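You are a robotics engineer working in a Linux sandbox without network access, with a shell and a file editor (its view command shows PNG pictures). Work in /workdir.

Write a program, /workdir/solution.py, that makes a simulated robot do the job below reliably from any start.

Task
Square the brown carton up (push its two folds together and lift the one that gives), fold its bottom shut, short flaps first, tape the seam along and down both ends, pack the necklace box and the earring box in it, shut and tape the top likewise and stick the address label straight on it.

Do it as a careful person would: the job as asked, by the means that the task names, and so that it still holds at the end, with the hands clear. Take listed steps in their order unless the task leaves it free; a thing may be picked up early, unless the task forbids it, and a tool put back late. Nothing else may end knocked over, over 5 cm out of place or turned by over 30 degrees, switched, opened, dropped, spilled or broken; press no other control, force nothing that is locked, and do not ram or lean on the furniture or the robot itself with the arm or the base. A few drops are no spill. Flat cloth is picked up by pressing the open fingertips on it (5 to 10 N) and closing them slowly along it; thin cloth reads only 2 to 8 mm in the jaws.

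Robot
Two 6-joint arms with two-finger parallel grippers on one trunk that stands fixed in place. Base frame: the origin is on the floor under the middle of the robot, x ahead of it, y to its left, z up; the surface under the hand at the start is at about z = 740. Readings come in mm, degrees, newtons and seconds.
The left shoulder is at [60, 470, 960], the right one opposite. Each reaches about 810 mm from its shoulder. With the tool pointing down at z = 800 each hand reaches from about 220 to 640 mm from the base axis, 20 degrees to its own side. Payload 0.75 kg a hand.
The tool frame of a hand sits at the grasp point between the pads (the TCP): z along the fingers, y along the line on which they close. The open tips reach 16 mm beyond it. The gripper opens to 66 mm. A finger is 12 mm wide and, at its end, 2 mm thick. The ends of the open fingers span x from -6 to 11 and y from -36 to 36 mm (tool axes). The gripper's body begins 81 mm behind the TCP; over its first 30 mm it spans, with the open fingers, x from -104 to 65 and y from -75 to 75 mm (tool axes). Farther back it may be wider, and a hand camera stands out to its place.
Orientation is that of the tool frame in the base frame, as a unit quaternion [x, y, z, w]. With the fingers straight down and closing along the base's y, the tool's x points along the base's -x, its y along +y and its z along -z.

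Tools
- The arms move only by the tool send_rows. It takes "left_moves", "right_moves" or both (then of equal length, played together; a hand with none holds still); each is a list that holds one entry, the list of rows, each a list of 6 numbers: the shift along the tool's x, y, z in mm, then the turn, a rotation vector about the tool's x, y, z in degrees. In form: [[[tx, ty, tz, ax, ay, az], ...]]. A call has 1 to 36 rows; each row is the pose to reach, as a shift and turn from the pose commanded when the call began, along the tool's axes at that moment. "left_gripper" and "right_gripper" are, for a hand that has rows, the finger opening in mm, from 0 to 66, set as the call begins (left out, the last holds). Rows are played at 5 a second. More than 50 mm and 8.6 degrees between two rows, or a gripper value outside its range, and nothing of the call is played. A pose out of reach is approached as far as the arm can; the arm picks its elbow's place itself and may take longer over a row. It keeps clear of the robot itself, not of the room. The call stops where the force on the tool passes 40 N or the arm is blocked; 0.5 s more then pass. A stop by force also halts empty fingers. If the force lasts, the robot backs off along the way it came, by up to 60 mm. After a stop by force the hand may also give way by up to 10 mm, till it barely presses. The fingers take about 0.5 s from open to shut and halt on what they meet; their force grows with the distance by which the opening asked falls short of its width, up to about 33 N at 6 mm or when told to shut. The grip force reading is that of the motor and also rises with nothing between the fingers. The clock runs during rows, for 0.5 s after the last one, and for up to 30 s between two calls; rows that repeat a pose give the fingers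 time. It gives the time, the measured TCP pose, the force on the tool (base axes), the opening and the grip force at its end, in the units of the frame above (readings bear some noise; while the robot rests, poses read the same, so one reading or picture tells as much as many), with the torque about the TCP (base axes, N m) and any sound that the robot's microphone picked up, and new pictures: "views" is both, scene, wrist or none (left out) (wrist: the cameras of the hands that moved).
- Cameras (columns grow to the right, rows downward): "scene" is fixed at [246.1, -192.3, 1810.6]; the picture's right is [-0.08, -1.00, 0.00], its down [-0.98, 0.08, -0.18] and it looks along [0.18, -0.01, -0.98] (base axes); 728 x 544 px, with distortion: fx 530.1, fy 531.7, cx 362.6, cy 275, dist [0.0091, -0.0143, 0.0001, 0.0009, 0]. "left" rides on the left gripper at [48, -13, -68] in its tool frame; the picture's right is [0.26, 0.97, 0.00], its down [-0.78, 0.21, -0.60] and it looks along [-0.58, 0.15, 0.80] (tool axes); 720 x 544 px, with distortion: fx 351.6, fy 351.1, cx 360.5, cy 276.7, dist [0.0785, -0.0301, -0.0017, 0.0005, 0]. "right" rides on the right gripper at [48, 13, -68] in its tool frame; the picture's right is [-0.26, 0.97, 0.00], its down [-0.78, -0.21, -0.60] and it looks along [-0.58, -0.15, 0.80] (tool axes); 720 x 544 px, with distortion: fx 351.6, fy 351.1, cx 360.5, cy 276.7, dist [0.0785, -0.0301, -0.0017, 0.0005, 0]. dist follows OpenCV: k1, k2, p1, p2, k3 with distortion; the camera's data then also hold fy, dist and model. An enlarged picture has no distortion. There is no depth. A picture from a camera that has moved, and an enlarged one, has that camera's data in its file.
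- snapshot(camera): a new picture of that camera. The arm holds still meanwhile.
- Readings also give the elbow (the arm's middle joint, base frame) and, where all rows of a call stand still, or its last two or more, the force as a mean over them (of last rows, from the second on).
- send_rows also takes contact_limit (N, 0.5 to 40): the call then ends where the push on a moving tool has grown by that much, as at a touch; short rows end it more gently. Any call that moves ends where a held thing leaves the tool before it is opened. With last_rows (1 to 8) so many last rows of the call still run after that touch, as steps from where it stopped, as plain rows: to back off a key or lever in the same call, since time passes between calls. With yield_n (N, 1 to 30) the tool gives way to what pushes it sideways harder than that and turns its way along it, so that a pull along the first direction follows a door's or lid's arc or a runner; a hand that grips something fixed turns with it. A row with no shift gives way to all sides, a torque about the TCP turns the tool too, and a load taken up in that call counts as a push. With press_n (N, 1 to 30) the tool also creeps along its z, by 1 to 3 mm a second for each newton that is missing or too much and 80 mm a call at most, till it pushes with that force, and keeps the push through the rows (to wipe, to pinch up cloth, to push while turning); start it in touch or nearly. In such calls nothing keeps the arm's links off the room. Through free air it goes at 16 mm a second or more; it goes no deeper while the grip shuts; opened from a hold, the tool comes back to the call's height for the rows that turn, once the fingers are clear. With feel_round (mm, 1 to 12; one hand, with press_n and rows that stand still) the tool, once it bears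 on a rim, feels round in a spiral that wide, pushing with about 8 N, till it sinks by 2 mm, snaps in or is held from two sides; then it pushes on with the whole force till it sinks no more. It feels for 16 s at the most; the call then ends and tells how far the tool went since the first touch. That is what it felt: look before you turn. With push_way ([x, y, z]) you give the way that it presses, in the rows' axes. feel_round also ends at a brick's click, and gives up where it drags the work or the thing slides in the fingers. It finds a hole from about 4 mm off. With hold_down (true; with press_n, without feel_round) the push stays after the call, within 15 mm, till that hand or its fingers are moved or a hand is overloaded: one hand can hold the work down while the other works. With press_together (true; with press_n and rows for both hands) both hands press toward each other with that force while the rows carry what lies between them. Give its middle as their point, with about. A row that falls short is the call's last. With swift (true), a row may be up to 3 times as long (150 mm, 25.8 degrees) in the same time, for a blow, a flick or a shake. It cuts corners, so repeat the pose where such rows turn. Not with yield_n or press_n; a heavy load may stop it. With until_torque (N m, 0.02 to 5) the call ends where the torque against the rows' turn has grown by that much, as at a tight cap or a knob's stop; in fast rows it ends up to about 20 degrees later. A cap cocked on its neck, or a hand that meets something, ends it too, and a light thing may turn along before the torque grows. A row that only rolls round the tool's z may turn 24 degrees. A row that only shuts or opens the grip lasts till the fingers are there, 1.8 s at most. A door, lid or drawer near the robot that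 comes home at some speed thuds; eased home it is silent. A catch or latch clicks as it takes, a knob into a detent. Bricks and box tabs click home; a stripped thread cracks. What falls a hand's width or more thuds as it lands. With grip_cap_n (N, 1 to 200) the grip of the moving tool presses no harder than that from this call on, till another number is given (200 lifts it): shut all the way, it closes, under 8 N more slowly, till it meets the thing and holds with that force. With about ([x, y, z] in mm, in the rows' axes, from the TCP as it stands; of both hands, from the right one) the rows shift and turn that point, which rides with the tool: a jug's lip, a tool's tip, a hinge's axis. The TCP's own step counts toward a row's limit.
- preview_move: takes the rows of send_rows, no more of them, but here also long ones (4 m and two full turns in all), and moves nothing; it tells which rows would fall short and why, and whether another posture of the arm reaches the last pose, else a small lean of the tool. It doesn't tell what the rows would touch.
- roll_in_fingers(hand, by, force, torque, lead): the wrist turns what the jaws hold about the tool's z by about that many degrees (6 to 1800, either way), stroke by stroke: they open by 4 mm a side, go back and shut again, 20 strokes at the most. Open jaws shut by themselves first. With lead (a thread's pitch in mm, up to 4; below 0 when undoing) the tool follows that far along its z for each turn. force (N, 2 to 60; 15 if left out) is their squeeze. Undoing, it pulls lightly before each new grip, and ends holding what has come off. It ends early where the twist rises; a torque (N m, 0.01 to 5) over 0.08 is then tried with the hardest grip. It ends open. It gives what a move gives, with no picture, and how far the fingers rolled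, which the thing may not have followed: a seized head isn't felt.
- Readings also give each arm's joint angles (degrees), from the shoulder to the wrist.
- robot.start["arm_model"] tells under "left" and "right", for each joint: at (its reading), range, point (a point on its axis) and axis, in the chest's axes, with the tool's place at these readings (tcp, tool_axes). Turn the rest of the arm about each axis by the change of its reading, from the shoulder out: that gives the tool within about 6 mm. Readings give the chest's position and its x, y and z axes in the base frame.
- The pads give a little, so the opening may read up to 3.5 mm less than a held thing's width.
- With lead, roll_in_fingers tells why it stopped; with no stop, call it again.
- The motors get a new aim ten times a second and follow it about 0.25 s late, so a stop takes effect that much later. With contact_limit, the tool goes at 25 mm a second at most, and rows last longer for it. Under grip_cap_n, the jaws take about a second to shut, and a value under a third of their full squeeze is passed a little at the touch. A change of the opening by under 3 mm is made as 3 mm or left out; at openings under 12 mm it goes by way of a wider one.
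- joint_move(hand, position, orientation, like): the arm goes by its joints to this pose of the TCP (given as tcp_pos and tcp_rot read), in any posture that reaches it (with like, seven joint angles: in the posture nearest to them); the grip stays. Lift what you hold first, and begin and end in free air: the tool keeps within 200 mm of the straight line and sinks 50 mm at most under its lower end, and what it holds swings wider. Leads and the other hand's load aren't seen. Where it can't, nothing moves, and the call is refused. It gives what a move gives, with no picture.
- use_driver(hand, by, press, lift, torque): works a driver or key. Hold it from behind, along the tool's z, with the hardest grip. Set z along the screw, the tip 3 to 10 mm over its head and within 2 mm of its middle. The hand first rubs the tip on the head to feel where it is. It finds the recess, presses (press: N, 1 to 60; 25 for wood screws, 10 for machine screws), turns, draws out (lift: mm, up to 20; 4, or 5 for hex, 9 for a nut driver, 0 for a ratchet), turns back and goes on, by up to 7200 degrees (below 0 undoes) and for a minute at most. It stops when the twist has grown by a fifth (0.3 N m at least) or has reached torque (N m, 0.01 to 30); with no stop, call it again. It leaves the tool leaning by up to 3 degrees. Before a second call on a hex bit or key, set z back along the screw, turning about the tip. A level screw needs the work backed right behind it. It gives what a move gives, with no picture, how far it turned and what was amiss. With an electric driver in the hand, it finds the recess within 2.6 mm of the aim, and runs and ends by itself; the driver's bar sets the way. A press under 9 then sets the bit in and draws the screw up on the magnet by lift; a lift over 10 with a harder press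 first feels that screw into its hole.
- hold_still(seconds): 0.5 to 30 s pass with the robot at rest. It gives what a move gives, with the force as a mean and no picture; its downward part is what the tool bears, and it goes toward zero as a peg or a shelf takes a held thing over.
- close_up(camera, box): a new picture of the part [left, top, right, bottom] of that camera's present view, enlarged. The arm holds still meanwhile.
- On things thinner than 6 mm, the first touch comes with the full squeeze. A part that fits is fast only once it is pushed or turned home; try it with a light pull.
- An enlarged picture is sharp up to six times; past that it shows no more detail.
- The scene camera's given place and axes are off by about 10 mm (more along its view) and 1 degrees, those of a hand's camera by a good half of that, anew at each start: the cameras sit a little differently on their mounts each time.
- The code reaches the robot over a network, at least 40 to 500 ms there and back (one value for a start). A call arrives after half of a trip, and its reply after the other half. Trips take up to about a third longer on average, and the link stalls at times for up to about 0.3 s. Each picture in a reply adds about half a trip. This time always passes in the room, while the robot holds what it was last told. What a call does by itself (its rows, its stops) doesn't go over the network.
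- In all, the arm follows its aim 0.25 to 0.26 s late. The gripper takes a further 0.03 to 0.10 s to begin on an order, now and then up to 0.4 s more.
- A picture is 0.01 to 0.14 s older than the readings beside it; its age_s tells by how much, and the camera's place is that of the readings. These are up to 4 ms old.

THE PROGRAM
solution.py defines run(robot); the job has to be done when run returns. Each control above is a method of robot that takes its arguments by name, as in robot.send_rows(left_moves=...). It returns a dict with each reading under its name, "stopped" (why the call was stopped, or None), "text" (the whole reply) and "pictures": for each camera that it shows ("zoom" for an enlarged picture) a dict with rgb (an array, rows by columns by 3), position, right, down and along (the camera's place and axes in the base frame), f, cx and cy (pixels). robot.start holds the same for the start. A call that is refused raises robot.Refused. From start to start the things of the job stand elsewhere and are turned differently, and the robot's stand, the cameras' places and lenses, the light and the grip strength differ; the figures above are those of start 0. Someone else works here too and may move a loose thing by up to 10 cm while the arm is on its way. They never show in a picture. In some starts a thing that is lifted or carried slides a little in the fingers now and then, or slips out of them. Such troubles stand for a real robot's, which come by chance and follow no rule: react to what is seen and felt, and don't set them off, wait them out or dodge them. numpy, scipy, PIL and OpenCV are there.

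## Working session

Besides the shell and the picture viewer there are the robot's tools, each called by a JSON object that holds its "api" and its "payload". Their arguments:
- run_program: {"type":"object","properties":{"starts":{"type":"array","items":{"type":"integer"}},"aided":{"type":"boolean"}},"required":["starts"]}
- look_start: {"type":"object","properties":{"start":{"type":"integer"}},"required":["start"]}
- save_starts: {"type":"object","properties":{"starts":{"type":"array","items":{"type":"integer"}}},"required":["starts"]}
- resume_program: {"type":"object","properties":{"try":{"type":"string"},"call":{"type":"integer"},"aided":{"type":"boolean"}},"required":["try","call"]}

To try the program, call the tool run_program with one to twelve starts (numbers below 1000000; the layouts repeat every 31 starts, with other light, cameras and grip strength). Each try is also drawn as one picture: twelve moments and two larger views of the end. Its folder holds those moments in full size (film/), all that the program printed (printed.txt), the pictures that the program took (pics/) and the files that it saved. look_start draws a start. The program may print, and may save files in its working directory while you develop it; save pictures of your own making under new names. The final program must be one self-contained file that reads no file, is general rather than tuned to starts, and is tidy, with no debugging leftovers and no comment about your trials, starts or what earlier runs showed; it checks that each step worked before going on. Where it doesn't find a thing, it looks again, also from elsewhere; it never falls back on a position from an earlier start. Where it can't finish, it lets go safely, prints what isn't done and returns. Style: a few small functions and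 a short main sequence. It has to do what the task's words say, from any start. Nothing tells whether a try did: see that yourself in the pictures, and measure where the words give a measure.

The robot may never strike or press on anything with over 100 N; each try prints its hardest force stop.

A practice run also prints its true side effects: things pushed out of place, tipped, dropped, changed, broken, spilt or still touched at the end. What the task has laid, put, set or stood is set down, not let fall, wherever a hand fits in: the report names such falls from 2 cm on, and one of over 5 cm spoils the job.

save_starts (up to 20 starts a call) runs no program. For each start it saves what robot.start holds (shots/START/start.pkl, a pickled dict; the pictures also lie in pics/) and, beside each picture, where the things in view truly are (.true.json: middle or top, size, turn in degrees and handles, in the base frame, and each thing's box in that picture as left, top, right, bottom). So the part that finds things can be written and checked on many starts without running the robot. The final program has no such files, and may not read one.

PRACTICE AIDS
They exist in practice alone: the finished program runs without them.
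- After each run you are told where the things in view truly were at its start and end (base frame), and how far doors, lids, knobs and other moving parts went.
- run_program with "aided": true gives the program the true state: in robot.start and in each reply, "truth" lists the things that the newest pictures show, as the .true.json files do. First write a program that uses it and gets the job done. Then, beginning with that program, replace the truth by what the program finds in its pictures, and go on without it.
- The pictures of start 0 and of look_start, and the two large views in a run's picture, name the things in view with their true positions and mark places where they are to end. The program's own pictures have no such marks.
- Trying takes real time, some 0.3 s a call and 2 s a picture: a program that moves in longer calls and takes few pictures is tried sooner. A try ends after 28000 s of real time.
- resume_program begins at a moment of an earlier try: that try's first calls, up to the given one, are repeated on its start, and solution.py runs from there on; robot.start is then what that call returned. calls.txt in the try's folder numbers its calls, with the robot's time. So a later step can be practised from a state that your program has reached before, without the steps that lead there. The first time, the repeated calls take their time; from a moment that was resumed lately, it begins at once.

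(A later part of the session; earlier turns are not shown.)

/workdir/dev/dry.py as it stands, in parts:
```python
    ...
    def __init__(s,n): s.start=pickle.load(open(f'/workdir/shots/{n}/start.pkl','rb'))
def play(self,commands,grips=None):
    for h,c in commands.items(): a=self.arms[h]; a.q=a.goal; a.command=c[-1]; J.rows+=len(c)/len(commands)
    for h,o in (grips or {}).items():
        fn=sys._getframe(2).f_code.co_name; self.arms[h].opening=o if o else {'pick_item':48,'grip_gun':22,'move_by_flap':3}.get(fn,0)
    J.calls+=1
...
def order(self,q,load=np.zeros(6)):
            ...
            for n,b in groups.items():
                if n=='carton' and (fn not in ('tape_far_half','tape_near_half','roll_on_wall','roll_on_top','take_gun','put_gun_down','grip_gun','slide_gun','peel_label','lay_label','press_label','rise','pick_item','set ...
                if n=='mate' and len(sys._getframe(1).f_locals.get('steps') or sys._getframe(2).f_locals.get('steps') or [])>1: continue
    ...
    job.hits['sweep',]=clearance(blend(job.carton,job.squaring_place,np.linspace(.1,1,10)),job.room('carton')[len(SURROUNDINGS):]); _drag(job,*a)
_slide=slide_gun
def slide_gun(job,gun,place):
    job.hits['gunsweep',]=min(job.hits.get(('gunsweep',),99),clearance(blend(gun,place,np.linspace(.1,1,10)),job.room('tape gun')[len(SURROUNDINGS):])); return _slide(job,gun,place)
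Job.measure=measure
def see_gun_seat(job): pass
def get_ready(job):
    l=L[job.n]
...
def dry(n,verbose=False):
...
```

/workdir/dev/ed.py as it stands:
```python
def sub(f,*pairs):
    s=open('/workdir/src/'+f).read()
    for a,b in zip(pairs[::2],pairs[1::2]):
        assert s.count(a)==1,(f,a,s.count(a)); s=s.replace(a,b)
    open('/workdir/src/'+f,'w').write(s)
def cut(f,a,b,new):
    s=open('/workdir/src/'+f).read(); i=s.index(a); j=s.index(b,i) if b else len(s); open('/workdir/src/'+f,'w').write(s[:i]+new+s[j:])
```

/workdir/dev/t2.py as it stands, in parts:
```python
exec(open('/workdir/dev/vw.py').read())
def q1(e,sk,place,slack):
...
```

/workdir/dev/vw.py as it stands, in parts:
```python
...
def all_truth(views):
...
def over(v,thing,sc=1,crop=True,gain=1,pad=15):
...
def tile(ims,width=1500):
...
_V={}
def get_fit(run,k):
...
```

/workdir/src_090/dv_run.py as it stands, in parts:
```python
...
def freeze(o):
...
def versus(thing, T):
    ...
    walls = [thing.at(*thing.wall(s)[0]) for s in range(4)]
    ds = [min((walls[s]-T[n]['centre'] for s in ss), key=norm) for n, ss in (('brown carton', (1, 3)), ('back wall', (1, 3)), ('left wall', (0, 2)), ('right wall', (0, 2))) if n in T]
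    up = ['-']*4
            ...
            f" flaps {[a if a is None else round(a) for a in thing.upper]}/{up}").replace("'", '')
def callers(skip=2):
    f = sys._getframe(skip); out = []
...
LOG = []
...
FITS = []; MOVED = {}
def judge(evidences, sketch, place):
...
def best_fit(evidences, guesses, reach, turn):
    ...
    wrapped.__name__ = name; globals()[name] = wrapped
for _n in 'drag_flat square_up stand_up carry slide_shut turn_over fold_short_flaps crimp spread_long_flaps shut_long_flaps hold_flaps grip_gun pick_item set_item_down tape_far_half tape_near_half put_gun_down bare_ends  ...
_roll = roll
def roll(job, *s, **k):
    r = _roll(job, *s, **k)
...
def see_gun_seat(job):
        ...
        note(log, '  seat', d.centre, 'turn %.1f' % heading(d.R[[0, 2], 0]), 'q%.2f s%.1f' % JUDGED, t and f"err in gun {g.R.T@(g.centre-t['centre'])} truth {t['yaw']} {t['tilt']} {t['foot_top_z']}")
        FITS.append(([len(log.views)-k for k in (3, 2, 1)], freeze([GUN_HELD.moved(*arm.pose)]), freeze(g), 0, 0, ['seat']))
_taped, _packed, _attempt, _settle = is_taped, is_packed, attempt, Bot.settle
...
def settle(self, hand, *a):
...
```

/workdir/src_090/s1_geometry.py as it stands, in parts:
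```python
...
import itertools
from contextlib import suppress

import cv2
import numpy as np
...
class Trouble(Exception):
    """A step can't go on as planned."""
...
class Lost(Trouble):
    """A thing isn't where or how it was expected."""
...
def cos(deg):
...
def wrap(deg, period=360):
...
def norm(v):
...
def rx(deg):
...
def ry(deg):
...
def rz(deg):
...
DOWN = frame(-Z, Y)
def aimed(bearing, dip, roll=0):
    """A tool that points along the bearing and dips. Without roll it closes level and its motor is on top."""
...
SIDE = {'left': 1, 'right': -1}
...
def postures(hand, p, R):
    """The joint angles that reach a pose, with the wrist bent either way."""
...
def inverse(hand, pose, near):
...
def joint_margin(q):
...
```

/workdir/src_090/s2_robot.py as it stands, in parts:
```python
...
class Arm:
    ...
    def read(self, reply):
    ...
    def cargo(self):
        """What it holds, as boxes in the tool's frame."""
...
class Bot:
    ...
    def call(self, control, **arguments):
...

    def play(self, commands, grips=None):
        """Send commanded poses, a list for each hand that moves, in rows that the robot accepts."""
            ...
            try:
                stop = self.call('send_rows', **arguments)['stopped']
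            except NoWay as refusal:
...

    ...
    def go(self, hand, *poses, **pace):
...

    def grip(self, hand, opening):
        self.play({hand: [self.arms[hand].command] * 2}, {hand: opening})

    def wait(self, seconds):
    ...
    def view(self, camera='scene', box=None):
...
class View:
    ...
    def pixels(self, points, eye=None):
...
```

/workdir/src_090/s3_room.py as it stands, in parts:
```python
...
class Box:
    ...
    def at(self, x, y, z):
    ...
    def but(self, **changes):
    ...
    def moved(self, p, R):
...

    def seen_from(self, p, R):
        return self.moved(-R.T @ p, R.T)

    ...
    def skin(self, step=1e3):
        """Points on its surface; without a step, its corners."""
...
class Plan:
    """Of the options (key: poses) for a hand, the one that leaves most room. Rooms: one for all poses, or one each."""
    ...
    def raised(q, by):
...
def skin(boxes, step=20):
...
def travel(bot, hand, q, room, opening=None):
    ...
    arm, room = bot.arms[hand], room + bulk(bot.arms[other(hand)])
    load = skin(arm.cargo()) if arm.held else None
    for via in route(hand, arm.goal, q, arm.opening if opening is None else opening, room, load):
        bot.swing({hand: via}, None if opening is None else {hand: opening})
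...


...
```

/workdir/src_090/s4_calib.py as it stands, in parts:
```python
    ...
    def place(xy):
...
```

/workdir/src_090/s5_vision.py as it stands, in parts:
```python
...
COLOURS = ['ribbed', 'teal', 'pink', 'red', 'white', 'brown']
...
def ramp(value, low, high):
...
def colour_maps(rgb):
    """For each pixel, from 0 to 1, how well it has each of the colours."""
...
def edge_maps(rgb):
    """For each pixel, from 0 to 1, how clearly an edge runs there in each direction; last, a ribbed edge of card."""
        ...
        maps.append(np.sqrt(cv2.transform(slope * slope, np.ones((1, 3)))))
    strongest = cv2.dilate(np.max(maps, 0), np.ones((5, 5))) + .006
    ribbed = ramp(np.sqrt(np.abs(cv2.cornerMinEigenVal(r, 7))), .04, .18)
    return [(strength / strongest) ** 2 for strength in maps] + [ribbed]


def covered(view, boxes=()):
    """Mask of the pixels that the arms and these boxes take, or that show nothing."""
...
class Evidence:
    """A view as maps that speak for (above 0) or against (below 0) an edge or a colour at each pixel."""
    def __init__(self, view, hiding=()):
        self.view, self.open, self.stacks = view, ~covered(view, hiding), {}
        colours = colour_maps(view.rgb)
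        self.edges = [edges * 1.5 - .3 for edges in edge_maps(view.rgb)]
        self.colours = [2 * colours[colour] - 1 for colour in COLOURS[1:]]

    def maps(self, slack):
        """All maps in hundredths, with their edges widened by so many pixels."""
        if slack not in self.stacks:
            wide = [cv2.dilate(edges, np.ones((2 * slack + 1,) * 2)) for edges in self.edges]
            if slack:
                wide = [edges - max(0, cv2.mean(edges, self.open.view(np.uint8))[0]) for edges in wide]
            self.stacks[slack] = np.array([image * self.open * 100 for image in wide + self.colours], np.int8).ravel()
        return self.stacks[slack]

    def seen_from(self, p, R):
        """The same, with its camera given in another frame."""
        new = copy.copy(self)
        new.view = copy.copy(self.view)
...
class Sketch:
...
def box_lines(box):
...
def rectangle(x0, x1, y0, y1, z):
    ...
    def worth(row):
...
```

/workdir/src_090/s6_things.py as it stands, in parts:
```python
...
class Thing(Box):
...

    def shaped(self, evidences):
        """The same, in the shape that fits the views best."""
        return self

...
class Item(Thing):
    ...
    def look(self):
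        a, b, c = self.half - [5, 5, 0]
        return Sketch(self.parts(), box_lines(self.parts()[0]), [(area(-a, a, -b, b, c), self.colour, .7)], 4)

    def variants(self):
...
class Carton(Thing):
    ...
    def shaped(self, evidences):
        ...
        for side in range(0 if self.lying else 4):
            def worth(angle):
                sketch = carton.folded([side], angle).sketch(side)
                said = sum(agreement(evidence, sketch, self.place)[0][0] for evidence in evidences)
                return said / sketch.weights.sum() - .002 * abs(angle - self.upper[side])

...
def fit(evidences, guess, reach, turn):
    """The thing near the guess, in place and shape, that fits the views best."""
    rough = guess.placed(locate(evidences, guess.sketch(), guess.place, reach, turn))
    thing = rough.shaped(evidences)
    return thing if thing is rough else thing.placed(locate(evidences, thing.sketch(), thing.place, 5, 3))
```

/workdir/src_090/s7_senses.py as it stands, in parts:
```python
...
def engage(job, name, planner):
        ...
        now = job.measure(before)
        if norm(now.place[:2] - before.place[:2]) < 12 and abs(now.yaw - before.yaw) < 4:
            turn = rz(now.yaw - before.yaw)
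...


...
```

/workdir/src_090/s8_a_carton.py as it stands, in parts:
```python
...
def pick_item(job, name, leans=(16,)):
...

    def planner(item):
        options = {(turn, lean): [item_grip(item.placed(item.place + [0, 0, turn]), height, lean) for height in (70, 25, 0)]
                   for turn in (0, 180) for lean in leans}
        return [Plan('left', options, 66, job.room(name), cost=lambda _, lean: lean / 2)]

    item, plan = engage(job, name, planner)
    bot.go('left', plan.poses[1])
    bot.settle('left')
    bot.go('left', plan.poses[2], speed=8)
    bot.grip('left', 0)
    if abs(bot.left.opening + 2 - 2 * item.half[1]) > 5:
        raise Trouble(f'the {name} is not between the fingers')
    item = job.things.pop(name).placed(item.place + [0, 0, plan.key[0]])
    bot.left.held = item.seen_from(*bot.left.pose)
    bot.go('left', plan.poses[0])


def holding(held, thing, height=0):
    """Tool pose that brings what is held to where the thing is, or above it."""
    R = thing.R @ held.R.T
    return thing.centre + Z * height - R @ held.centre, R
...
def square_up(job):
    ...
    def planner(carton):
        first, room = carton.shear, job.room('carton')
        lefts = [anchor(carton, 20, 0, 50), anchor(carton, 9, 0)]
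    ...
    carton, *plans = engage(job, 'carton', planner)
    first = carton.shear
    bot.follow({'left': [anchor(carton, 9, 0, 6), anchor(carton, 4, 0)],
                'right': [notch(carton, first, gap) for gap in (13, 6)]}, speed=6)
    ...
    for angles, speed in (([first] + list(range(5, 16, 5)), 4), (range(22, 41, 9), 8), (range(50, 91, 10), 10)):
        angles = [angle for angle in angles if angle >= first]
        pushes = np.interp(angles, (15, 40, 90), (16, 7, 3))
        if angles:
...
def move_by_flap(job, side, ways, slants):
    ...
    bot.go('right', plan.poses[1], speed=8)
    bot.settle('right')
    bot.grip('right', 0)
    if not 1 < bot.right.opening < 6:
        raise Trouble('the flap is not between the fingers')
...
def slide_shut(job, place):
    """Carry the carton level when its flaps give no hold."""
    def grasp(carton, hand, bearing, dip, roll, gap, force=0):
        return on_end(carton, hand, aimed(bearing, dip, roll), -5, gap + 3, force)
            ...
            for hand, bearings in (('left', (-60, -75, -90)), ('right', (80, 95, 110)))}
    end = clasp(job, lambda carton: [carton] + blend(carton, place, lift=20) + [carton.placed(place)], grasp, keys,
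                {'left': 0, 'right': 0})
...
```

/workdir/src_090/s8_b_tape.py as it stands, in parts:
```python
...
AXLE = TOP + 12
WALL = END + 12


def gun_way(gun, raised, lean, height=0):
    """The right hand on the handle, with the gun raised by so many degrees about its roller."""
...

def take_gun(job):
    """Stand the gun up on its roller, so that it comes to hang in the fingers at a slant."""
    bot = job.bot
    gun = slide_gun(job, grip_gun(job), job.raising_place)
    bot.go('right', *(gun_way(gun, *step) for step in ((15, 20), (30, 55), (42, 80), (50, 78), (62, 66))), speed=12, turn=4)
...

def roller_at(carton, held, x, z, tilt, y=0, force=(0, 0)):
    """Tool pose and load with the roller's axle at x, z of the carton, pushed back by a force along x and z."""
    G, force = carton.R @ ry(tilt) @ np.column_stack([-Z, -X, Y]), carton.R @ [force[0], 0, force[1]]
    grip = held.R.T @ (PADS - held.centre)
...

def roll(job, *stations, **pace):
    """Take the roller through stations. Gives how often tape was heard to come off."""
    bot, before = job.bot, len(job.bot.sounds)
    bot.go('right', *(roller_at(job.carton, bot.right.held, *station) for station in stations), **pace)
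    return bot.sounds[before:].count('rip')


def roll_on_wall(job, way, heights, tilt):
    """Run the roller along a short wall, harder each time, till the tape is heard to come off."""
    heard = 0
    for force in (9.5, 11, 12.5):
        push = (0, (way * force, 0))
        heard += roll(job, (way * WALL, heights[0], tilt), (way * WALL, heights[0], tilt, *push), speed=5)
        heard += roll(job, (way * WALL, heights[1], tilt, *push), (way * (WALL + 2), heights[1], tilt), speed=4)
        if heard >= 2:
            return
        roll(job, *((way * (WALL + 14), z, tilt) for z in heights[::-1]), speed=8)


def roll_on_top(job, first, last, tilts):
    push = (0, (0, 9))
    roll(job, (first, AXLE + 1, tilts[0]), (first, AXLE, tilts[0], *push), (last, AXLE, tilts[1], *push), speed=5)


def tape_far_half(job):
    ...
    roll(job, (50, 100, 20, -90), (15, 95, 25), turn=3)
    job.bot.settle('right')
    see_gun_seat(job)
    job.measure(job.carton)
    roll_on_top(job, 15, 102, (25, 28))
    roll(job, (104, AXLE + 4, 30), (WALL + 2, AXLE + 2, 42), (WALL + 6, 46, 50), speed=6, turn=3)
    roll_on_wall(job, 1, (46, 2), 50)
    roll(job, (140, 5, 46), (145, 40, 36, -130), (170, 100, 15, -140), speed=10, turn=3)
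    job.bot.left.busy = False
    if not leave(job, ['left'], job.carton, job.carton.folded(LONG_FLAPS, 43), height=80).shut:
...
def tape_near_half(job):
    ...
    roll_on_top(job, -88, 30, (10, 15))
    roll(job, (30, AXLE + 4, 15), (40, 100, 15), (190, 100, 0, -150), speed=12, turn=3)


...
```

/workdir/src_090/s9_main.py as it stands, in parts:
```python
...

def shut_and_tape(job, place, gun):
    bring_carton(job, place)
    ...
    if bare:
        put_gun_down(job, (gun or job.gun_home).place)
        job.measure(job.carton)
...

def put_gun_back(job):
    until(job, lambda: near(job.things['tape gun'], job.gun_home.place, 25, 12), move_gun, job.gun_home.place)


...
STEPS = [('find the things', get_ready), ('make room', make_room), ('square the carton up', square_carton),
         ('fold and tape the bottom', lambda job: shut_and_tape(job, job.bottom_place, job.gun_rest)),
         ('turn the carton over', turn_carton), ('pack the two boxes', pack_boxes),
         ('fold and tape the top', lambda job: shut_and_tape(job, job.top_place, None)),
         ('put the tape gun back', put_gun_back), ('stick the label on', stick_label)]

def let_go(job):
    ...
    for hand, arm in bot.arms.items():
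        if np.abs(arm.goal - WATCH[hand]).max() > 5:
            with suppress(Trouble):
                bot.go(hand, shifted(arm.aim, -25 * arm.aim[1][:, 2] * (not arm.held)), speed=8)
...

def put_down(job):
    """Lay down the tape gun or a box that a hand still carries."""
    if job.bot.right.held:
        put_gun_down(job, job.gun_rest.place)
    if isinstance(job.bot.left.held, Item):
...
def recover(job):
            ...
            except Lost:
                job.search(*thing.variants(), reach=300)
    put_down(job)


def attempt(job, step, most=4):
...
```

```bash
cd /workdir && sed -i "s#'/workdir/src/'+f#'/workdir/src/'+f.removesuffix('.py')+'.py'#g" dev/ed.py && python3 - <<'E'
exec(open('dev/ed.py').read())
sub('s5_vision','''    strongest = cv2.dilate(np.max(maps, 0), np.ones((5, 5))) + .006
''','''    strongest = cv2.dilate(reduce(np.maximum, maps), np.ones((5, 5))) + .006
''')
sub('s1_geometry','from contextlib import suppress\n','from contextlib import suppress\nfrom functools import reduce\n')
cut('s5_vision','''        self.view, self.open, self.stacks = view''','''    def seen_from(self, p, R):
        """The same, with its camera''','''        self.view, self.open, self.stacks = view, ~covered(view, hiding), {}
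        colours = colour_maps(view.rgb)
        self.edges = [(edges * 150).astype(np.uint8) for edges in edge_maps(view.rgb)]
        self.colours = [((200 * colours[colour] - 100) * self.open).astype(np.int8) for colour in COLOURS[1:]]

    def maps(self, slack):
        """All maps in hundredths, with their edges widened by so many pixels."""
        if slack not in self.stacks:
            if len(self.stacks) > 2:
                del self.stacks[next(iter(self.stacks))]
            wide = [cv2.dilate(edges, np.ones((2 * slack + 1,) * 2)) for edges in self.edges]
            usual = [max(30, int(cv2.mean(edges, self.open.view(np.uint8))[0]) * (slack > 0)) for edges in wide]
            wide = [cv2.subtract(edges, level, dtype=cv2.CV_8S) * self.open for edges, level in zip(wide, usual)]
            self.stacks[slack] = np.array(wide + self.colours).ravel()
        return self.stacks[slack]

''')
sub('s6_things','''        return Sketch(self.parts(), box_lines(self.parts()[0]), [(area(-a, a, -b, b, c), self.colour, .7)], 4)
''','''        lines = box_lines(self.parts()[0]) + rectangle(-a, a, -b, b, c)
        return Sketch(self.parts(), lines, [(area(-a, a, -b, b, c), self.colour, .6)], 4)
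''')
cut('s6_things','''    def shaped(self, evidences):
        carton = self
''','''            def worth(angle):''','''    def racked(self, shear):
        """The same at another shear. Lying, its highest wall stays over where it was."""
        shift = self.R[:, 0] * WIDE / 2 * (cos(self.shear) - cos(shear)) * self.lying
        return self.moved(shift, np.eye(3)).but(shear=shear).resting()

    def shaped(self, evidences):
        shears = np.minimum(self.shear + np.arange(-12, 13, 2), 135) if self.lying else np.arange(81, 99, 1.5)
        cartons = [self.racked(shear) for shear in np.unique(np.where(shears < 12, 2, shears))]
        rows = [scan(evidences, each.sketch(), each.place, (6, 6), 0, 1.5, 1)[0] for each in cartons]
        carton, row = max(zip(cartons, rows), key=lambda pair: pair[1][3])
        carton = carton.placed(row[:3])
        for side in () if self.lying else LONG_FLAPS if self.shut else range(4):
''')
sub('s6_things','agreement(evidence, sketch, self.place)[0][0]','agreement(evidence, sketch, carton.place)[0][0]')
sub('s3_room','''    load = skin(arm.cargo()) if arm.held else None
''','''    load, opening = (skin(arm.cargo()), None) if arm.held else (None, opening)
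''')
sub('s7_senses','abs(now.yaw - before.yaw) < 4','abs(wrap(now.yaw - before.yaw)) < 4')
E
cat > dev/ev.py <<'E'
# python3 dev/ev.py RUN [name filter] : refit logged fits with the current code; prints spread and outliers
import sys,time
exec(open('/workdir/dev/vw.py').read())
src=open('/workdir/src/dv_run.py').read(); exec(src[src.index('TNAME ='):src.index('def callers')])
import re
def err(s): return np.array(s[s.index('[')+1:s.index(']')].split(),float) if s.startswith('err [') else None
for run in sys.argv[2:]:
    get_fit(run,0); F=_V[run][1]; want=sys.argv[1]; rows=[]; t0=time.time()
    for k,f in enumerate(F):
        vs,g,r=get_fit(run,k)
        if want not in r.name or f[5]==['seat'] or not all(v.zoom for v in vs): continue
        if k+1<len(F) and F[k+1][5]==f[5] and F[k+1][0][0]==f[0][-1]+1 and vs[-1].call+3>=_V[run][0][F[k+1][0][-1]].call: continue
        if r.name=='carton': g=[x.folded((0,2),90) if x.shut else x for x in g]
        E=[Evidence(v) for v in vs]; th=best_fit(E,g,f[3],f[4]); T=all_truth(vs)
        a,b=err(versus(r,T)),err(versus(th,T)); new=versus(th,T)
        if a is not None: rows.append((k,a,b,judge(E,th.sketch(),th.place)[0],new,[c for c in f[5] if 'measure' not in c][:2],th,T))
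    A,B=(np.array([r[i][:2] for r in rows]) for i in (1,2)); m=np.median(B,0); Q=np.array([r[3] for r in rows])
    print(run,len(rows),'shift',m,'rms old %.1f new %.1f'%tuple(np.sqrt(((x-m)**2).sum(1).mean()) for x in (A,B)),'q min %.2f med %.2f'%(Q.min(),np.median(Q)),'%.1fs each'%((time.time()-t0)/len(rows)))
    for k,a,b,q,new,who,th,T in rows:
        bad=norm(b[:2]-m)>4 or q<.4
        if th.name=='carton':
            s=T.get('left wall',{}).get('now'); bad|=s is not None and abs(s-th.shear)>2.6
            for x,y in zip(*[re.findall(r'-?\d+|-',p) for p in new.split('flaps')[1].split('/')]): bad|=y!='-' and abs(int(x)-int(y))>14
        if bad: print('  ',k,who[0][0]+'<'+who[-1][:10],'q%.2f'%q,(b[:2]-m).round(),new[new.index(']')+1:].replace(', ',',').replace('tilt ','t').replace('shear ','s').replace('flaps ',''))
E
OMP_NUM_THREADS=1 python3 dev/ev.py carton 090_start5 090_start21 > /tmp/e5.txt 2>&1 & OMP_NUM_THREADS=1 python3 dev/ev.py carton 090_start2 090_start7 > /tmp/e2.txt 2>&1; wait; cat /tmp/e5.txt /tmp/e2.txt | cut -c1-150
```

```text
090_start5 47 shift [1.5 0. ] rms old 5.0 new 2.3 q min 0.44 med 0.60 4.9s each
   17 l<square_up q0.46 [-3.  6.]  yaw 0.2 t0 s36/None [0,0,0,0]/[1,0,-,-]
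   37 l<crimp q0.56 [-5. -4.]  yaw -2.5 t90 s91.5/None [103,0,59,3]/[98,-,60,0]
   46 l<tape_far_h q0.57 [-1. -2.]  yaw 0.1 t90 s88.5/None [90,85,84,-5]/[98,90,98,90]
   49 t<shut_and_t q0.66 [-2. -3.]  yaw 0.7 t90 s87.0/87.9 [90,62,90,92]/[98,91,97,90]
   54 l<slide_shut q0.56 [ 2. -0.]  yaw 1.1 t90 s87.0/None [99,92,121,89]/[98,90,97,90]
   67 l<slide_shut q0.48 [2. 1.]  yaw 0.9 t90 s88.5/None [99,47,121,89]/[98,90,97,90]
   68 e<clasp q0.54 [ 2. -0.]  yaw -0.1 t90 s87.0/87.9 [99,92,121,86]/[98,90,97,90]
   86 l<slide_shut q0.47 [ 2. -0.]  yaw 0.7 t90 s87.0/None [96,47,121,89]/[98,90,97,90]
090_start21 48 shift [ 4.8 -1.8] rms old 4.6 new 4.2 q min 0.43 med 0.58 4.1s each
   42 e<hold_flaps q0.47 [ 13. -11.]  yaw 1.1 t90 s91.5/88.0 [111,42,108,90]/[97,40,97,90]
   43 e<hold_flaps q0.43 [ 15. -16.]  yaw 0.1 t90 s96.0/88.0 [114,39,102,80]/[97,40,97,90]
   47 t<shut_and_t q0.47 [ 2. -1.]  yaw -0.4 t90 s82.5/88.1 [90,92,90,92]/[97,90,97,90]
   73 e<clasp q0.57 [-1.  0.]  yaw -0.1 t90 s88.5/88.1 [90,50,90,92]/[96,90,95,90]
   82 e<clasp q0.56 [-1. -0.]  yaw 0.1 t90 s88.5/88.1 [90,50,90,92]/[96,90,95,90]
   84 e<clasp q0.57 [-1. -1.]  yaw 0.2 t90 s88.5/88.1 [90,50,90,92]/[96,90,95,90]

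81 ['engage', 'clasp'] q0.51 [ 1.9  5.9 -0.5] -> err [ 2.7  4.7 -0.5] yaw -0.2 tilt 90 shear 92/87.9 flaps [90, 92, 87, 80]/[98, 90, 97, 90] 5s
83 ['leave', 'slide_shut'] q0.54 [ 2.9 -4.8 -0.5] -> err [ 2.9 -4.8 -0.5] yaw 0.2 tilt 90 shear 92/None flaps [93, 92, 87, 80]/[98, 90, 97, 90] 7s
84 ['engage', 'clasp'] q0.50 [ 2.6  5.7 -0.5] -> err [ 2.7  4.8 -0.5] yaw 0.2 tilt 90 shear 92/87.9 flaps [90, 92, 87, 80]/[98, 90, 97, 90] 5s
86 ['leave', 'slide_shut'] q0.43 [ 3.  -5.1 -0.5] -> err [ 3.  -5.1 -0.5] yaw 0.2 tilt 90 shear 92/None flaps [126, 44, 121, 92]/[98, 90, 97, 90] 6s
MB 750
090_start2 34 shift [-6.7  0.6] rms old 5.5 new 2.0 q min 0.41 med 0.60 4.8s each
   27 e<hold_flaps q0.49 [4. 1.]  yaw -1.0 t90 s90.0/87.6 [93,45,78,92]/[98,43,98,90]
   47 t<shut_and_t q0.60 [-2.  1.]  yaw 0.4 t90 s87.0/87.6 [90,71,90,92]/[98,91,98,90]
   56 e<hold_flaps q0.52 [4. 2.]  yaw -0.8 t90 s90.0/87.6 [90,92,90,92]/[98,90,97,90]
090_start7 48 shift [-3.   0.5] rms old 2.6 new 1.3 q min 0.51 med 0.72 4.6s each
   66 e<pack_item q0.75 [-0. -1.]  yaw -0.1 t90 s91.5/88.0 [0,-15,0,-15]/[0,-14,0,-15]
   77 e<move_by_fl q0.69 [1. 0.]  yaw -0.5 t90 s91.5/88.0 [0,-15,0,-15]/[0,-14,0,-15]
```

```bash
cd /workdir && python3 - <<'E'
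exec(open('/workdir/dev/vw.py').read())
def curve(run,k,side):
    vs,g,r=get_fit(run,k); E=[Evidence(v) for v in vs]; c=best_fit(E,g[:1],110,35)
    out=[]
    for a in (-5,20,35,41,44,47,50,62,71,80,86,90,92):
        sk=c.folded([side],a).sketch(side); out.append(round(100*sum(agreement(e,sk,c.place)[0][0] for e in E)/sk.weights.sum()))
    print(run,k,side,len(vs),out); return vs,c
ims=[]
for run,k,s in (('090_start5',46,3),('090_start5',49,1),('090_start5',67,1),('090_start5',41,1),('090_start21',73,1),('090_start21',42,1)):
    vs,c=curve(run,k,s)
    if k in (42,): ims+=[over(v,c,.75,gain=1.2) for v in vs]
tile(ims,1500)
E
```

```text
090_start5 46 3 2 [12, -5, 3, -7, -6, -6, -8, -14, -4, -9, 3, -7, -1]
090_start5 49 1 2 [-8, -1, 2, 4, 2, 4, 3, 6, 3, 3, 3, 3, 3]
090_start5 67 1 3 [-10, -18, -9, -6, -1, 0, -10, -10, -13, -18, -21, -16, -7]
090_start5 41 1 3 [-9, -7, -10, -7, 52, 8, -6, -4, -2, -5, -1, -2, -4]
090_start21 73 1 3 [-4, 0, -2, -1, -2, -4, 9, -5, -6, -7, -8, -11, -5]
090_start21 42 1 3 [-9, -11, -13, 25, 20, -9, -11, -9, -8, -6, -5, -5, -3]
```

View /workdir/pics/a.png

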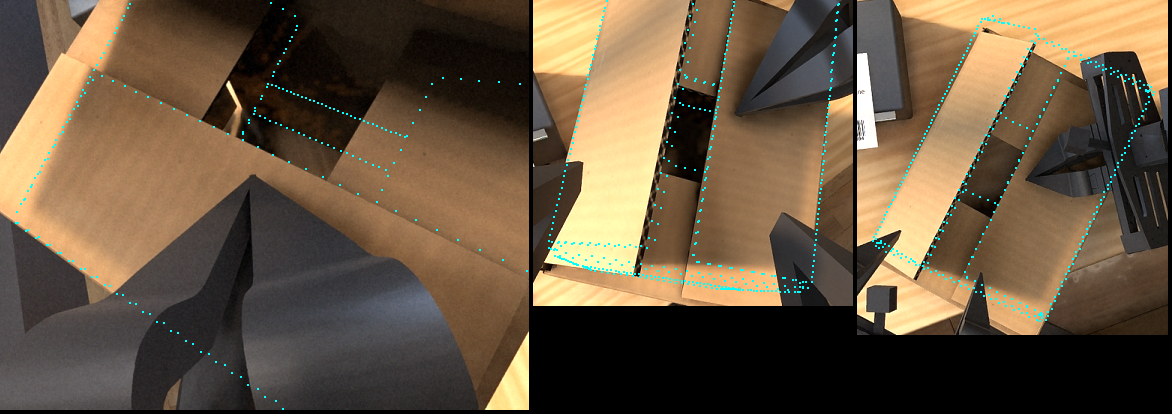

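```bash
cd /workdir && cat > dev/ev2.py <<'E'
import sys,re,collections
exec(open('/workdir/dev/vw.py').read())
src=open('/workdir/src/dv_run.py').read(); exec(src[src.index('TNAME ='):src.index('def callers')])
out=[]
for run in sys.argv[2:]:
    get_fit(run,0); F=_V[run][1]; seen=collections.Counter()
    for k,f in enumerate(F):
        vs,g,r=get_fit(run,k); who=tuple([c for c in f[5] if 'measure' not in c][:2])
        if r.name!='carton' or r.lying or not all(v.zoom for v in vs): continue
        seen[who]+=1
        if seen[who]>2: continue
        T=all_truth(vs); tr=versus(r,T).split('/')[-1].strip('[]').split(', ')
        c=r.but(upper=tuple(a if t=='-' else min(int(t),92 if s%2 else 130) for s,(a,t) in enumerate(zip(g[0].upper,tr))),shear=88)
        E=[Evidence(v) for v in vs]; c=c.placed(locate(E,c.sketch(),c.place,25,4))
        for s in range(4):
            if tr[s]=='-' or (s%2==0 and c.shut): continue
            A=np.arange(-45,131 if s%2==0 else 93,3); A=A[abs(A-c.upper[s])<=50]; W=[]
            for a in A:
                sk=c.folded([s],a).sketch(s); W.append(sum(agreement(e,sk,c.place)[0][0] for e in E)/sk.weights.sum())
            W=np.array(W); d=abs(A-c.upper[s]); out.append((run,k,who,s,c.upper[s],W[d<5].max(),W[d>12].max(),A[d>12][W[d>12].argmax()]))
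pickle.dump(out,open(sys.argv[1],'wb'))
E
OMP_NUM_THREADS=1 python3 dev/ev2.py /tmp/a.pkl 090_start5 090_start21 090_start9 090_start13 & OMP_NUM_THREADS=1 python3 dev/ev2.py /tmp/b.pkl 090_start2 090_start7 090_start0 090_start11; wait; python3 - <<'E'
import pickle,numpy as np
np.set_printoptions(precision=2,suppress=True)
O=pickle.load(open('/tmp/a.pkl','rb'))+pickle.load(open('/tmp/b.pkl','rb'))
for name,sel in (('short open',lambda o:o[3]%2==0 and o[4]<30),('short 60',lambda o:o[3]%2==0 and 30<o[4]<75),('short 98',lambda o:o[3]%2==0 and o[4]>=75),('long open',lambda o:o[3]%2 and o[4]<20),('long 43',lambda o:o[3]%2 and 20<o[4]<70),('long shut',lambda o:o[3]%2 and o[4]>70)):
    S=np.array([o[5:7] for o in O if sel(o)]); print(name,len(S),'true',np.percentile(S[:,0],[0,10,50,90]),'spurious',np.percentile(S[:,1],[50,90,100]),'sp-true',np.percentile(S[:,1]-S[:,0],[50,90,100]))
E
```

```text
short open 75 true [0.02 0.23 0.52 0.85] spurious [0.01 0.08 0.17] sp-true [-0.49 -0.2   0.08]
short 60 48 true [0.03 0.12 0.35 0.65] spurious [0.1  0.17 0.38] sp-true [-0.27  0.    0.14]
short 98 62 true [-0.06  0.01  0.12  0.31] spurious [0.05 0.12 0.19] sp-true [-0.06  0.    0.09]
long open 143 true [-0.02  0.32  0.56  0.85] spurious [-0.01  0.06  0.2 ] sp-true [-0.57 -0.32  0.01]
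long 43 10 true [0.16 0.16 0.44 0.74] spurious [0.05 0.1  0.13] sp-true [-0.37 -0.14 -0.09]
long shut 194 true [-0.18 -0.05  0.05  0.16] spurious [-0.01  0.06  0.25] sp-true [-0.05  0.06  0.13]
```

```bash
cd /workdir && python3 - <<'E'
exec(open('dev/ed.py').read())
sub('s6_things','''.002 * abs(angle - self.upper[side])''','''.14 * ramp(abs(angle - self.upper[side]), 3, 14)''')
cut('s6_things','''    rough = guess.placed(locate(''',None,'''    rough = guess.placed(locate(evidences, guess.sketch(), guess.place, reach, turn))
    thing = rough.shaped(evidences)
    if thing is rough:
        return thing
    again = thing.placed(locate(evidences, thing.sketch(), thing.place, 25, 4))
    if norm(again.place[:2] - thing.place[:2]) > 3:
        again = again.but(upper=guess.upper).shaped(evidences)
        again = again.placed(locate(evidences, again.sketch(), again.place, 5, 3))
    return again


''')
# grip cap
sub('s2_robot','''    def play(self, commands, grips=None):''','''    def play(self, commands, grips=None, **options):''',
'''self.call('send_rows', **arguments)''','''self.call('send_rows', **arguments, **options)''',
'''    def grip(self, hand, opening):
        self.play({hand: [self.arms[hand].command] * 2}, {hand: opening})
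''','''    def grip(self, hand, opening, force=200):
        arm = self.arms[hand]
        self.play({hand: [arm.command] * 2}, {hand: opening}, **({'grip_cap_n': force} if opening < arm.opening else {}))
''')
cut('s8_a_carton','''    def planner(item):
        options = {(turn, lean)''','''def holding(''','''    def planner(item):
        options = {(turn, lean): [item_grip(item.placed(item.place + [0, 0, turn]), height, lean) for height in (70, 28, 0)]
                   for turn in (0, 180) for lean in leans}
        return [Plan('left', options, 66, job.room(name), cost=lambda _, lean: lean / 2)]

    item, plan = engage(job, name, planner)
    bot.go('left', plan.poses[1])
    bot.settle('left')
    if not near(job.measure(item), item.place, 6, 5):
        raise Lost(f'the {name} has moved')
    bot.go('left', plan.poses[2], speed=8)
    bot.grip('left', 0, 12)
    if abs(bot.left.opening + 1 - 2 * item.half[1]) > 5:
        raise Trouble(f'the {name} is not between the fingers')
    item = job.things.pop(name).placed(item.place + [0, 0, plan.key[0]])
    bot.left.held = item.seen_from(*bot.left.pose)
    bot.go('left', plan.poses[0])


''')
cut('s8_a_carton','''    def grasp(carton, hand, bearing, dip, roll, gap, force=0):''','''    end = clasp(job, lambda carton: [carton] + blend''','''    def grasp(carton, hand, slant, roll, gap, force=0):
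        return on_end(carton, hand, aimed(carton.yaw + 180 * (hand == 'right') + slant[0], slant[1], roll), -5, gap + 3, force)

    slants = {'left': ((-40, 35), (-14, 60), (-25, 13), (0, 10)), 'right': ((-20, 35), (0, 60), (-20, 13), (0, 10))}
    keys = {hand: list(itertools.product(slants[hand], (0, 180))) for hand in SIDE}
''')
sub('s8_a_carton','''        first, room = carton.shear, job.room('carton')''','''        first, room = max(2, carton.shear - 5), job.room('carton')''',
'''    first = carton.shear
''','''    first = max(2, carton.shear - 5)
''',
'''        angles = [angle for angle in angles if angle >= first]
''','''        angles = [angle for angle in angles if angle >= carton.shear]
''')
E
cat > /tmp/reach.py <<'E'
exec(open('/workdir/dev/vw.py').read())
def R2(carton,held,st,lean):
    p,R,w=roller_at(carton,held,*st); a=carton.at(st[0],st[3] if len(st)>3 else 0,st[1]); Q=carton.R@rx(lean)@carton.R.T
    return a+Q@(p-a),Q@R
base=Carton().but(R=np.eye(3),shear=90,upper=(90,)*4).resting(); up=base.turned_over().but(upper=(90,)*4)
sts={'wait':(190,100,0,-150),'t0':(15,95,25),'t1':(102,64,28),'c':(122,66,42),'f0':(126,46,50),'f1':(134,2,50),'x1':(145,40,36,-130),'n0':(-155,70,0,-60),'n1':(-150,5,0),'n2':(-120,50,2,0,(-12,0)),'n3':(-135,85,8),'n4':(-88,85,10)}
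for name,c0,places in (('bottom',base,((395,-85,-50),(425,-85,-50),(395,-125,-50),(445,-105,-58),(365,-55,-42))),('top',up,((395,-40,-50),(365,-60,-50),(425,-10,-50),(340,-60,-42)))):
  for pl in places:
    c=c0.placed(pl); bad={}
    for dx,dz,turn in ((3,10,5),(10,14,8),(16,0,-7),(0,-6,6),(3,10,-3)):
        held=GUN_HELD.but(centre=GUN_HELD.at(dx,0,dz),R=GUN_HELD.R@ry(-turn))
        for k,st in sts.items():
            m=lambda l:max([joint_margin(q) for q in postures('right',*R2(c,held,st,l))[:1]],default=-99)
            if m(0)<2: bad.setdefault(k,[]).append((turn,next((l for l in (3,-3,6,-6,9,-9,12,-12,16,-16,20,-20) if m(l)>2),None)))
    print(name,pl,str(bad).replace(' ',''))
E
python3 /tmp/reach.py
```

```text
bottom (395, -85, -50) {'n3':[(8,3)]}
bottom (425, -85, -50) {'c':[(8,3),(6,3)],'f0':[(8,3),(6,3)],'f1':[(8,3)],'n2':[(8,3),(6,3)],'n3':[(8,3),(6,3)]}
bottom (395, -125, -50) {}
bottom (445, -105, -58) {'n2':[(5,3),(8,3),(6,3)],'n3':[(5,3),(8,6),(6,3)],'n0':[(8,3),(6,3)],'n1':[(8,3),(6,3)],'n4':[(8,3)]}
bottom (365, -55, -42) {'c':[(8,3),(6,3)],'f0':[(8,3),(6,3)]}
top (395, -40, -50) {}
top (365, -60, -50) {}
top (425, -10, -50) {'n2':[(5,3),(8,6),(6,6)],'n3':[(5,3),(8,6),(6,6)],'n0':[(8,3),(6,3)],'n1':[(8,3),(6,3)],'n4':[(8,3),(6,3)]}
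top (340, -60, -42) {}
```

```bash
cd /workdir && python3 - <<'E'
exec(open('dev/ed.py').read())
cut('s8_b_tape','def gun_way(','def roller_at(','''def gun_way(gun, raised, lean, height=0, spin=0):
    """The right hand on the handle, with the lying gun raised by so many degrees about its roller."""
    level = rz(gun.yaw)
    R = level @ ry(-lean) @ DOWN @ rz(spin)
    return gun.at(148, -18, 0) + level @ ry(raised) @ [-233, 0, 29] - R @ PADS + Z * (height - 29), R


def drag_gun(job, place, shares=(1,), spins=(0,)):
    """Take the lying gun by its handle and slide it to a place, or a share of the way. Gives it as it then lies."""
    bot = job.bot

    def way(gun, share, spin):
        return [gun_way(step, 0, 0, 0, spin) for step in blend(gun, place, np.linspace(0, share, 4))]

    def planner(gun):
        options = {key: [gun_way(gun, 0, 0, height, key[1]) for height in (100, 35)] + way(gun, *key)
                   for key in itertools.product(shares, spins)}
        return [Plan('right', options, 66, job.room('tape gun'), cost=lambda share, spin: 25 * (1 - share) + spin / 30)]

    gun, plan = engage(job, 'tape gun', planner)
    bot.go('right', *plan.poses[1:3])
    bot.settle('right')
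    bot.grip('right', 0)
    bot.grip('right', 0)
    if not 18 < bot.right.opening < 27:
        raise Trouble('the handle is not between the fingers')
    job.gun_home = job.gun_home or gun
    bot.go('right', *way(gun, *plan.key)[1:], speed=12, turn=4)
    job.things['tape gun'], = blend(gun, place, plan.key[:1])
    return job.things['tape gun']


def release_gun(job, *expected):
    job.bot.grip('right', 66)
    leave(job, ['right'], *expected, height=100)


def move_gun(job, place):
    release_gun(job, drag_gun(job, place, (1, .5, .25), (0, 180)))


def bring_gun(job, place):
    until(job, lambda: near(job.things['tape gun'], place, 25, 12), move_gun, place, tries=5)


def flip_gun(job):
    """Stand a gun that lies on its wrong side up, spin it half round and lay it down again."""
    place = job.raising_place * [1, 1, 0] + [0, 0, 45]
    bring_gun(job, place)
    gun = drag_gun(job, place)
    steps = ([(15, 20), (30, 45), (42, 48), (62, 28)] + [(90, 0, 40, spin) for spin in range(0, -181, -45)]
             + [(*step, 180) for step in ((62, 28, 30), (62, 28, 0), (38, 24, 0), (13, 10, 0), (0, 0, 0))])
    job.bot.go('right', *(gun_way(gun, *step) for step in steps), speed=10, turn=4)
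    release_gun(job, *gun.placed(np.r_[gun.at(0, -36, 0)[:2], gun.yaw]).variants())


def hanging(gun):
    """The right hand with the gun hanging upright above where it was raised."""
    return gun_way(gun, 62, 66, 110)[0], gun_way(gun, 0, 37)[1]


def take_gun(job):
    """Stand the gun up on its roller, so that it comes to hang in the fingers at a slant."""
    bot = job.bot
    gun = drag_gun(job, job.raising_place)
    bot.go('right', *(gun_way(gun, *step) for step in ((15, 20), (30, 55), (42, 80), (50, 78), (62, 66))), speed=12, turn=4)
    bot.right.held = GUN_HELD
    del job.things['tape gun']
    bot.go('right', gun_way(gun, 62, 66, 50), hanging(gun), speed=10, turn=3)
    roll(job, WAITING, turn=3)


def put_gun_down(job):
    bot, gun = job.bot, Gun().placed(job.raising_place)
    bot.go('right', hanging(gun), gun_way(gun, 62, 66, 40), speed=15, turn=3)
    bot.go('right', gun_way(gun, 62, 66), speed=6)
    bot.right.held, job.things['tape gun'] = None, gun
    bot.go('right', *(gun_way(gun, *step) for step in ((50, 72), (38, 66), (26, 45), (13, 20), (0, 0))), speed=10, turn=4)
    bot.go('right', *(gun_way(step, 0, 0) for step in blend(gun, job.gun_rest.place)[1:]), speed=12, turn=4)
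    release_gun(job, job.gun_rest)


def see_gun_seat(job):
    """See how the gun has slid and turned in the plane between the fingers. It may be pried out of that plane a little."""
    arm = job.bot.right
    job.bot.settle('right')
    gun = arm.held.moved(*arm.pose)
    plane = gun.centre, gun.R @ rx(-90)
    evidences = [evidence.seen_from(*plane) for evidence in job.look_at(gun)]
    gun = gun.seen_from(*plane)
    pried = [gun.but(centre=gun.R @ (rz(angle) - np.eye(3)) @ [85, 18, 0], R=gun.R @ rz(angle)) for angle in (-5, -2.5, 0, 2.5, 5)]
    seen = best_fit(evidences, pried, 25, 15)
    if judge(evidences, seen.sketch(), seen.place)[0] < .3:
        raise Lost('the tape gun is not seen in the hand')
    arm.held = gun.placed(seen.place).moved(*plane).seen_from(*arm.pose)


''')
sub('s8_b_tape','WALL = END + 12\n','WALL = END + 12\nWAITING = (190, 105, 0, -150)\n',
'''def roller_at(carton, held, x, z, tilt, y=0, force=(0, 0)):''','''def roller_at(carton, held, x, z, tilt, y=0, force=(0, 0), lean=0):''',
'''carton.R @ ry(tilt) @ np.column_stack''','''carton.R @ rx(lean) @ ry(tilt) @ np.column_stack''')
cut('s8_b_tape','def roll(job','def roll_on_wall','''def roll(job, *stations, **pace):
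    """Take the roller through stations, leaning where the arm's reach asks for it. Gives how often tape came off."""
    bot, before = job.bot, len(job.bot.sounds)

    def reachable(station):
        poses = [roller_at(job.carton, bot.right.held, *station, lean=lean) for lean in (0, 2, 4, 6, 9, 12, -3, -6)]
        return next((pose for pose in poses if joint_margin(inverse('right', pose, bot.right.goal)) > 2), poses[0])

    bot.go('right', *map(reachable, stations), **pace)
    return bot.sounds[before:].count('rip')


def park_gun(job):
    """Take the gun from wherever it is at the carton to where it waits."""
    arm, carton = job.bot.right, job.carton
    x, y, z = carton.R.T @ (arm.held.moved(*arm.aim).at(*ROLLER) - carton.centre)
    if x > END and y > -100:
        roll(job, (140, z + 3, 46), (145, 40, 36, -130), speed=10, turn=3)
    elif x < END:
        roll(job, (x - 12 * (x < -END), 90, 12, y), speed=10, turn=3)
    roll(job, WAITING, speed=12, turn=3)


''')
sub('s8_b_tape','''    for force in (9.5, 11, 12.5):''','''    for force in np.array([9.5, 11, 12.5]) + job.retries * .5:''',
'''    push = (0, (0, 9))
''','''    push = (0, (0, 10 + 2 * job.retries))
''',
'''    job.bot.settle('right')
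    see_gun_seat(job)
    job.measure(job.carton)
''','''    see_gun_seat(job)
''',
'''    roll(job, (140, 5, 46), (145, 40, 36, -130), (170, 100, 15, -140), speed=10, turn=3)
''','''    park_gun(job)
''',
'''        take_gun(job)
    carton, plan = engage(job, 'carton', lambda carton: [steady_plan''','''        take_gun(job)
    job.withdraw()
    see_gun_seat(job)
    carton, plan = engage(job, 'carton', lambda carton: [steady_plan''',
'''    bot.settle('right')
    see_gun_seat(job)
    roll_on_wall''','''    bot.settle('right')
    roll_on_wall''',
'''    roll(job, (30, AXLE + 4, 15), (40, 100, 15), (190, 100, 0, -150), speed=12, turn=3)
''','''    park_gun(job)
''')
sub('s9_main','def shut_and_tape(job, place, gun):','def shut_and_tape(job, place):',
'put_gun_down(job, (gun or job.gun_home).place)','put_gun_down(job)',
'''def put_gun_back(job):
    until(job, lambda: near(job.things['tape gun'], job.gun_home.place, 25, 12), move_gun, job.gun_home.place)
''','''def shut_top(job):
    job.gun_rest = job.gun_home
    shut_and_tape(job, job.top_place)


def put_gun_back(job):
    if job.things['tape gun'].R[2, 2] < 0:
        until(job, lambda: job.things['tape gun'].R[2, 2] > 0, flip_gun)
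    if job.gun_home:
        bring_gun(job, job.gun_rest.place)
''',
'lambda job: shut_and_tape(job, job.bottom_place, job.gun_rest)','lambda job: shut_and_tape(job, job.bottom_place)',
"""         ('fold and tape the top', lambda job: shut_and_tape(job, job.top_place, None)),
         ('put the tape gun back', put_gun_back)""","""         ('fold and tape the top', shut_top), ('put the tape gun back', put_gun_back)""",
'''    if job.things['tape gun'].R[2, 2] < 0:
        until(job, lambda: job.things['tape gun'].R[2, 2] > 0, flip_gun)
''','''    until(job, lambda: job.things['tape gun'].R[2, 2] > 0, flip_gun)
''',
'''        if np.abs(arm.goal - WATCH[hand]).max() > 5:
''','''        if isinstance(arm.held, Gun):
            park_gun(job)
        elif np.abs(arm.goal - WATCH[hand]).max() > 5:
''',
'put_gun_down(job, job.gun_rest.place)','put_gun_down(job)',
'''                job.search(*thing.variants(), reach=300)
    put_down(job)
''','''                job.search(*thing.variants(), reach=300)
    put_down(job)
    put_gun_back(job)
''',
'''    if job.gun_home:
        bring_gun(job, job.gun_rest.place)
''','''    bring_gun(job, job.gun_rest.place)
''','''    put_down(job)
    put_gun_back(job)
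''','''    put_down(job)
    if job.gun_home:
        put_gun_back(job)
''')
sub('dv_run',"hold_flaps grip_gun pick_item","hold_flaps drag_gun flip_gun pick_item",
"""        FITS.append(([len(log.views)-k for k in (3, 2, 1)], freeze([GUN_HELD.moved(*arm.pose)]), freeze(g), 0, 0, ['seat']))""",
"""        FITS[-1] = (FITS[-1][0], freeze([GUN_HELD.moved(*arm.pose)]), freeze(g), 0, 0, ['seat']); LOG[-1] += f' F{len(FITS)-1}'""")
E
grep -n "grip_gun\|slide_gun\|gun_rest" src/s*.py | cut -c1-140; sed -n 80,100p dev/dry.py
```

```text
src/s8_a_carton.py:40:    job.gun_rest = gun.placed((job.front + 250, job.left_edge - 925, 0))
src/s8_a_carton.py:41:    stays = job.things['label feeder'].boxes() + job.gun_rest.boxes() + [job.leaflet]
src/s8_a_carton.py:145:        move_gun(job, job.gun_rest.place)
src/s8_a_carton.py:146:    job.gun_rest = job.things['tape gun']
src/s8_b_tape.py:88:    bot.go('right', *(gun_way(step, 0, 0) for step in blend(gun, job.gun_rest.place)[1:]), speed=12, turn=4)
src/s8_b_tape.py:89:    release_gun(job, job.gun_rest)
src/s9_main.py:73:    job.gun_rest = job.gun_home
src/s9_main.py:79:    bring_gun(job, job.gun_rest.place)
        for p in J.plans: print('   ',p)
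    sys.stdout.flush()
if __name__=='__main__':
    a=sys.argv[1:]; v='-v' in a; ns=[int(x) for x in a if x!='-v'] or range(31)
    if len(ns)>2:
        import multiprocessing as mp
        with mp.Pool(2) as p: p.map(dry,ns,1)
    else:
        for n in ns: dry(n,v)
```

```bash
cd /workdir && python3 - <<'E'
exec(open('dev/ed.py').read())
sub('s8_a_carton','        move_gun(job, job.gun_rest.place)\n','        bring_gun(job, job.gun_rest.place)\n')
s=open('dev/dry.py').read()
s=s.replace("'grip_gun','slide_gun'","'drag_gun','flip_gun'").replace("'grip_gun':22","'drag_gun':22").replace("def play(self,commands,grips=None):","def play(self,commands,grips=None,**o):")
i=s.index('_slide=slide_gun'); j=s.index('Job.measure=measure')
s=s[:i]+'''_slide=drag_gun
def drag_gun(job,place,*a):
    job.hits['gunsweep',]=min(job.hits.get(('gunsweep',),99),clearance(blend(job.things['tape gun'],place,np.linspace(.1,1,10)),job.room('tape gun')[len(SURROUNDINGS):])); return _slide(job,place,*a)
def fallen(job):
    for pl in ((450,-330,170),(520,-420,-80),(400,-560,100)):
        job.things['tape gun']=Gun().but(R=rx(180)).placed(pl); put_gun_back(job)
if os.environ.get('FLIP'): STEPS[2:]=[('flip',fallen)]
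'''+s[j:]
open('dev/dry.py','w').write(s)
E
FLIP=1 OMP_NUM_THREADS=1 python3 dev/dry.py -v 7 | cut -c1-220; OMP_NUM_THREADS=1 python3 dev/dry.py 5 13 21 9 | cut -c1-250
```

```text
7 sq [ 465. -220.  -90.] b [395. -85. -50.] top [395. -40. -50.] t [410. -90. -86.] park staged 1 7s FAIL flip: the right hand does not reach [ 585. -319. 1021.] ['put_gun_back', 'until', 'flip_gun', 'go', 'follow']
     low {} hits {'gunsweep': 3}
calls 32 rows 247.0 looks 8
    ('drag_gun', 'r', 28, (1, 0))
    ('pick_item', 'l', 20, (0, 16))
    ('set_item_down', 'l', 7, ())
    ('drag_gun', 'r', 22, (1, 0))
    ('drag_gun', 'r', 29, (1, 0))
5 sq [ 465. -260.  -80.] b [395. -85. -50.] top [395. -50. -50.] t [ 410. -210.  -86.]  staged 1 72s 
     low {} hits {'peel_label.l.fixed': 2, 'lay_label.l.carton': -1}
13 sq [ 431. -233.  -87.] b [395. -85. -50.] top [395. -40. -50.] t [410. -90. -86.]  staged 2 77s 
     low {'pick_item.l': -7} hits {'lay_label.l.carton': -2}
9 sq [ 465. -250.  -90.] b [395. -85. -50.] top [395. -40. -50.] t [410. -90. -86.]  staged 1 63s 
     low {'drag_flat.l': -22} hits {'peel_label.l.carton': -1, 'lay_label.l.carton': -2}
21 sq [ 450. -290.  -60.] b [ 385. -125.  -50.] top [365. -60. -50.] t [ 410. -210.  -86.]  staged 1 76s 
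     low {'drag_flat.l': -11, 'square_up.l': -19} hits {'square_up.l.fixed': -8, 'peel_label.l.carton': -2, 'peel_label.l.fixed': 2, 'lay_label.l.carton': -2}
```

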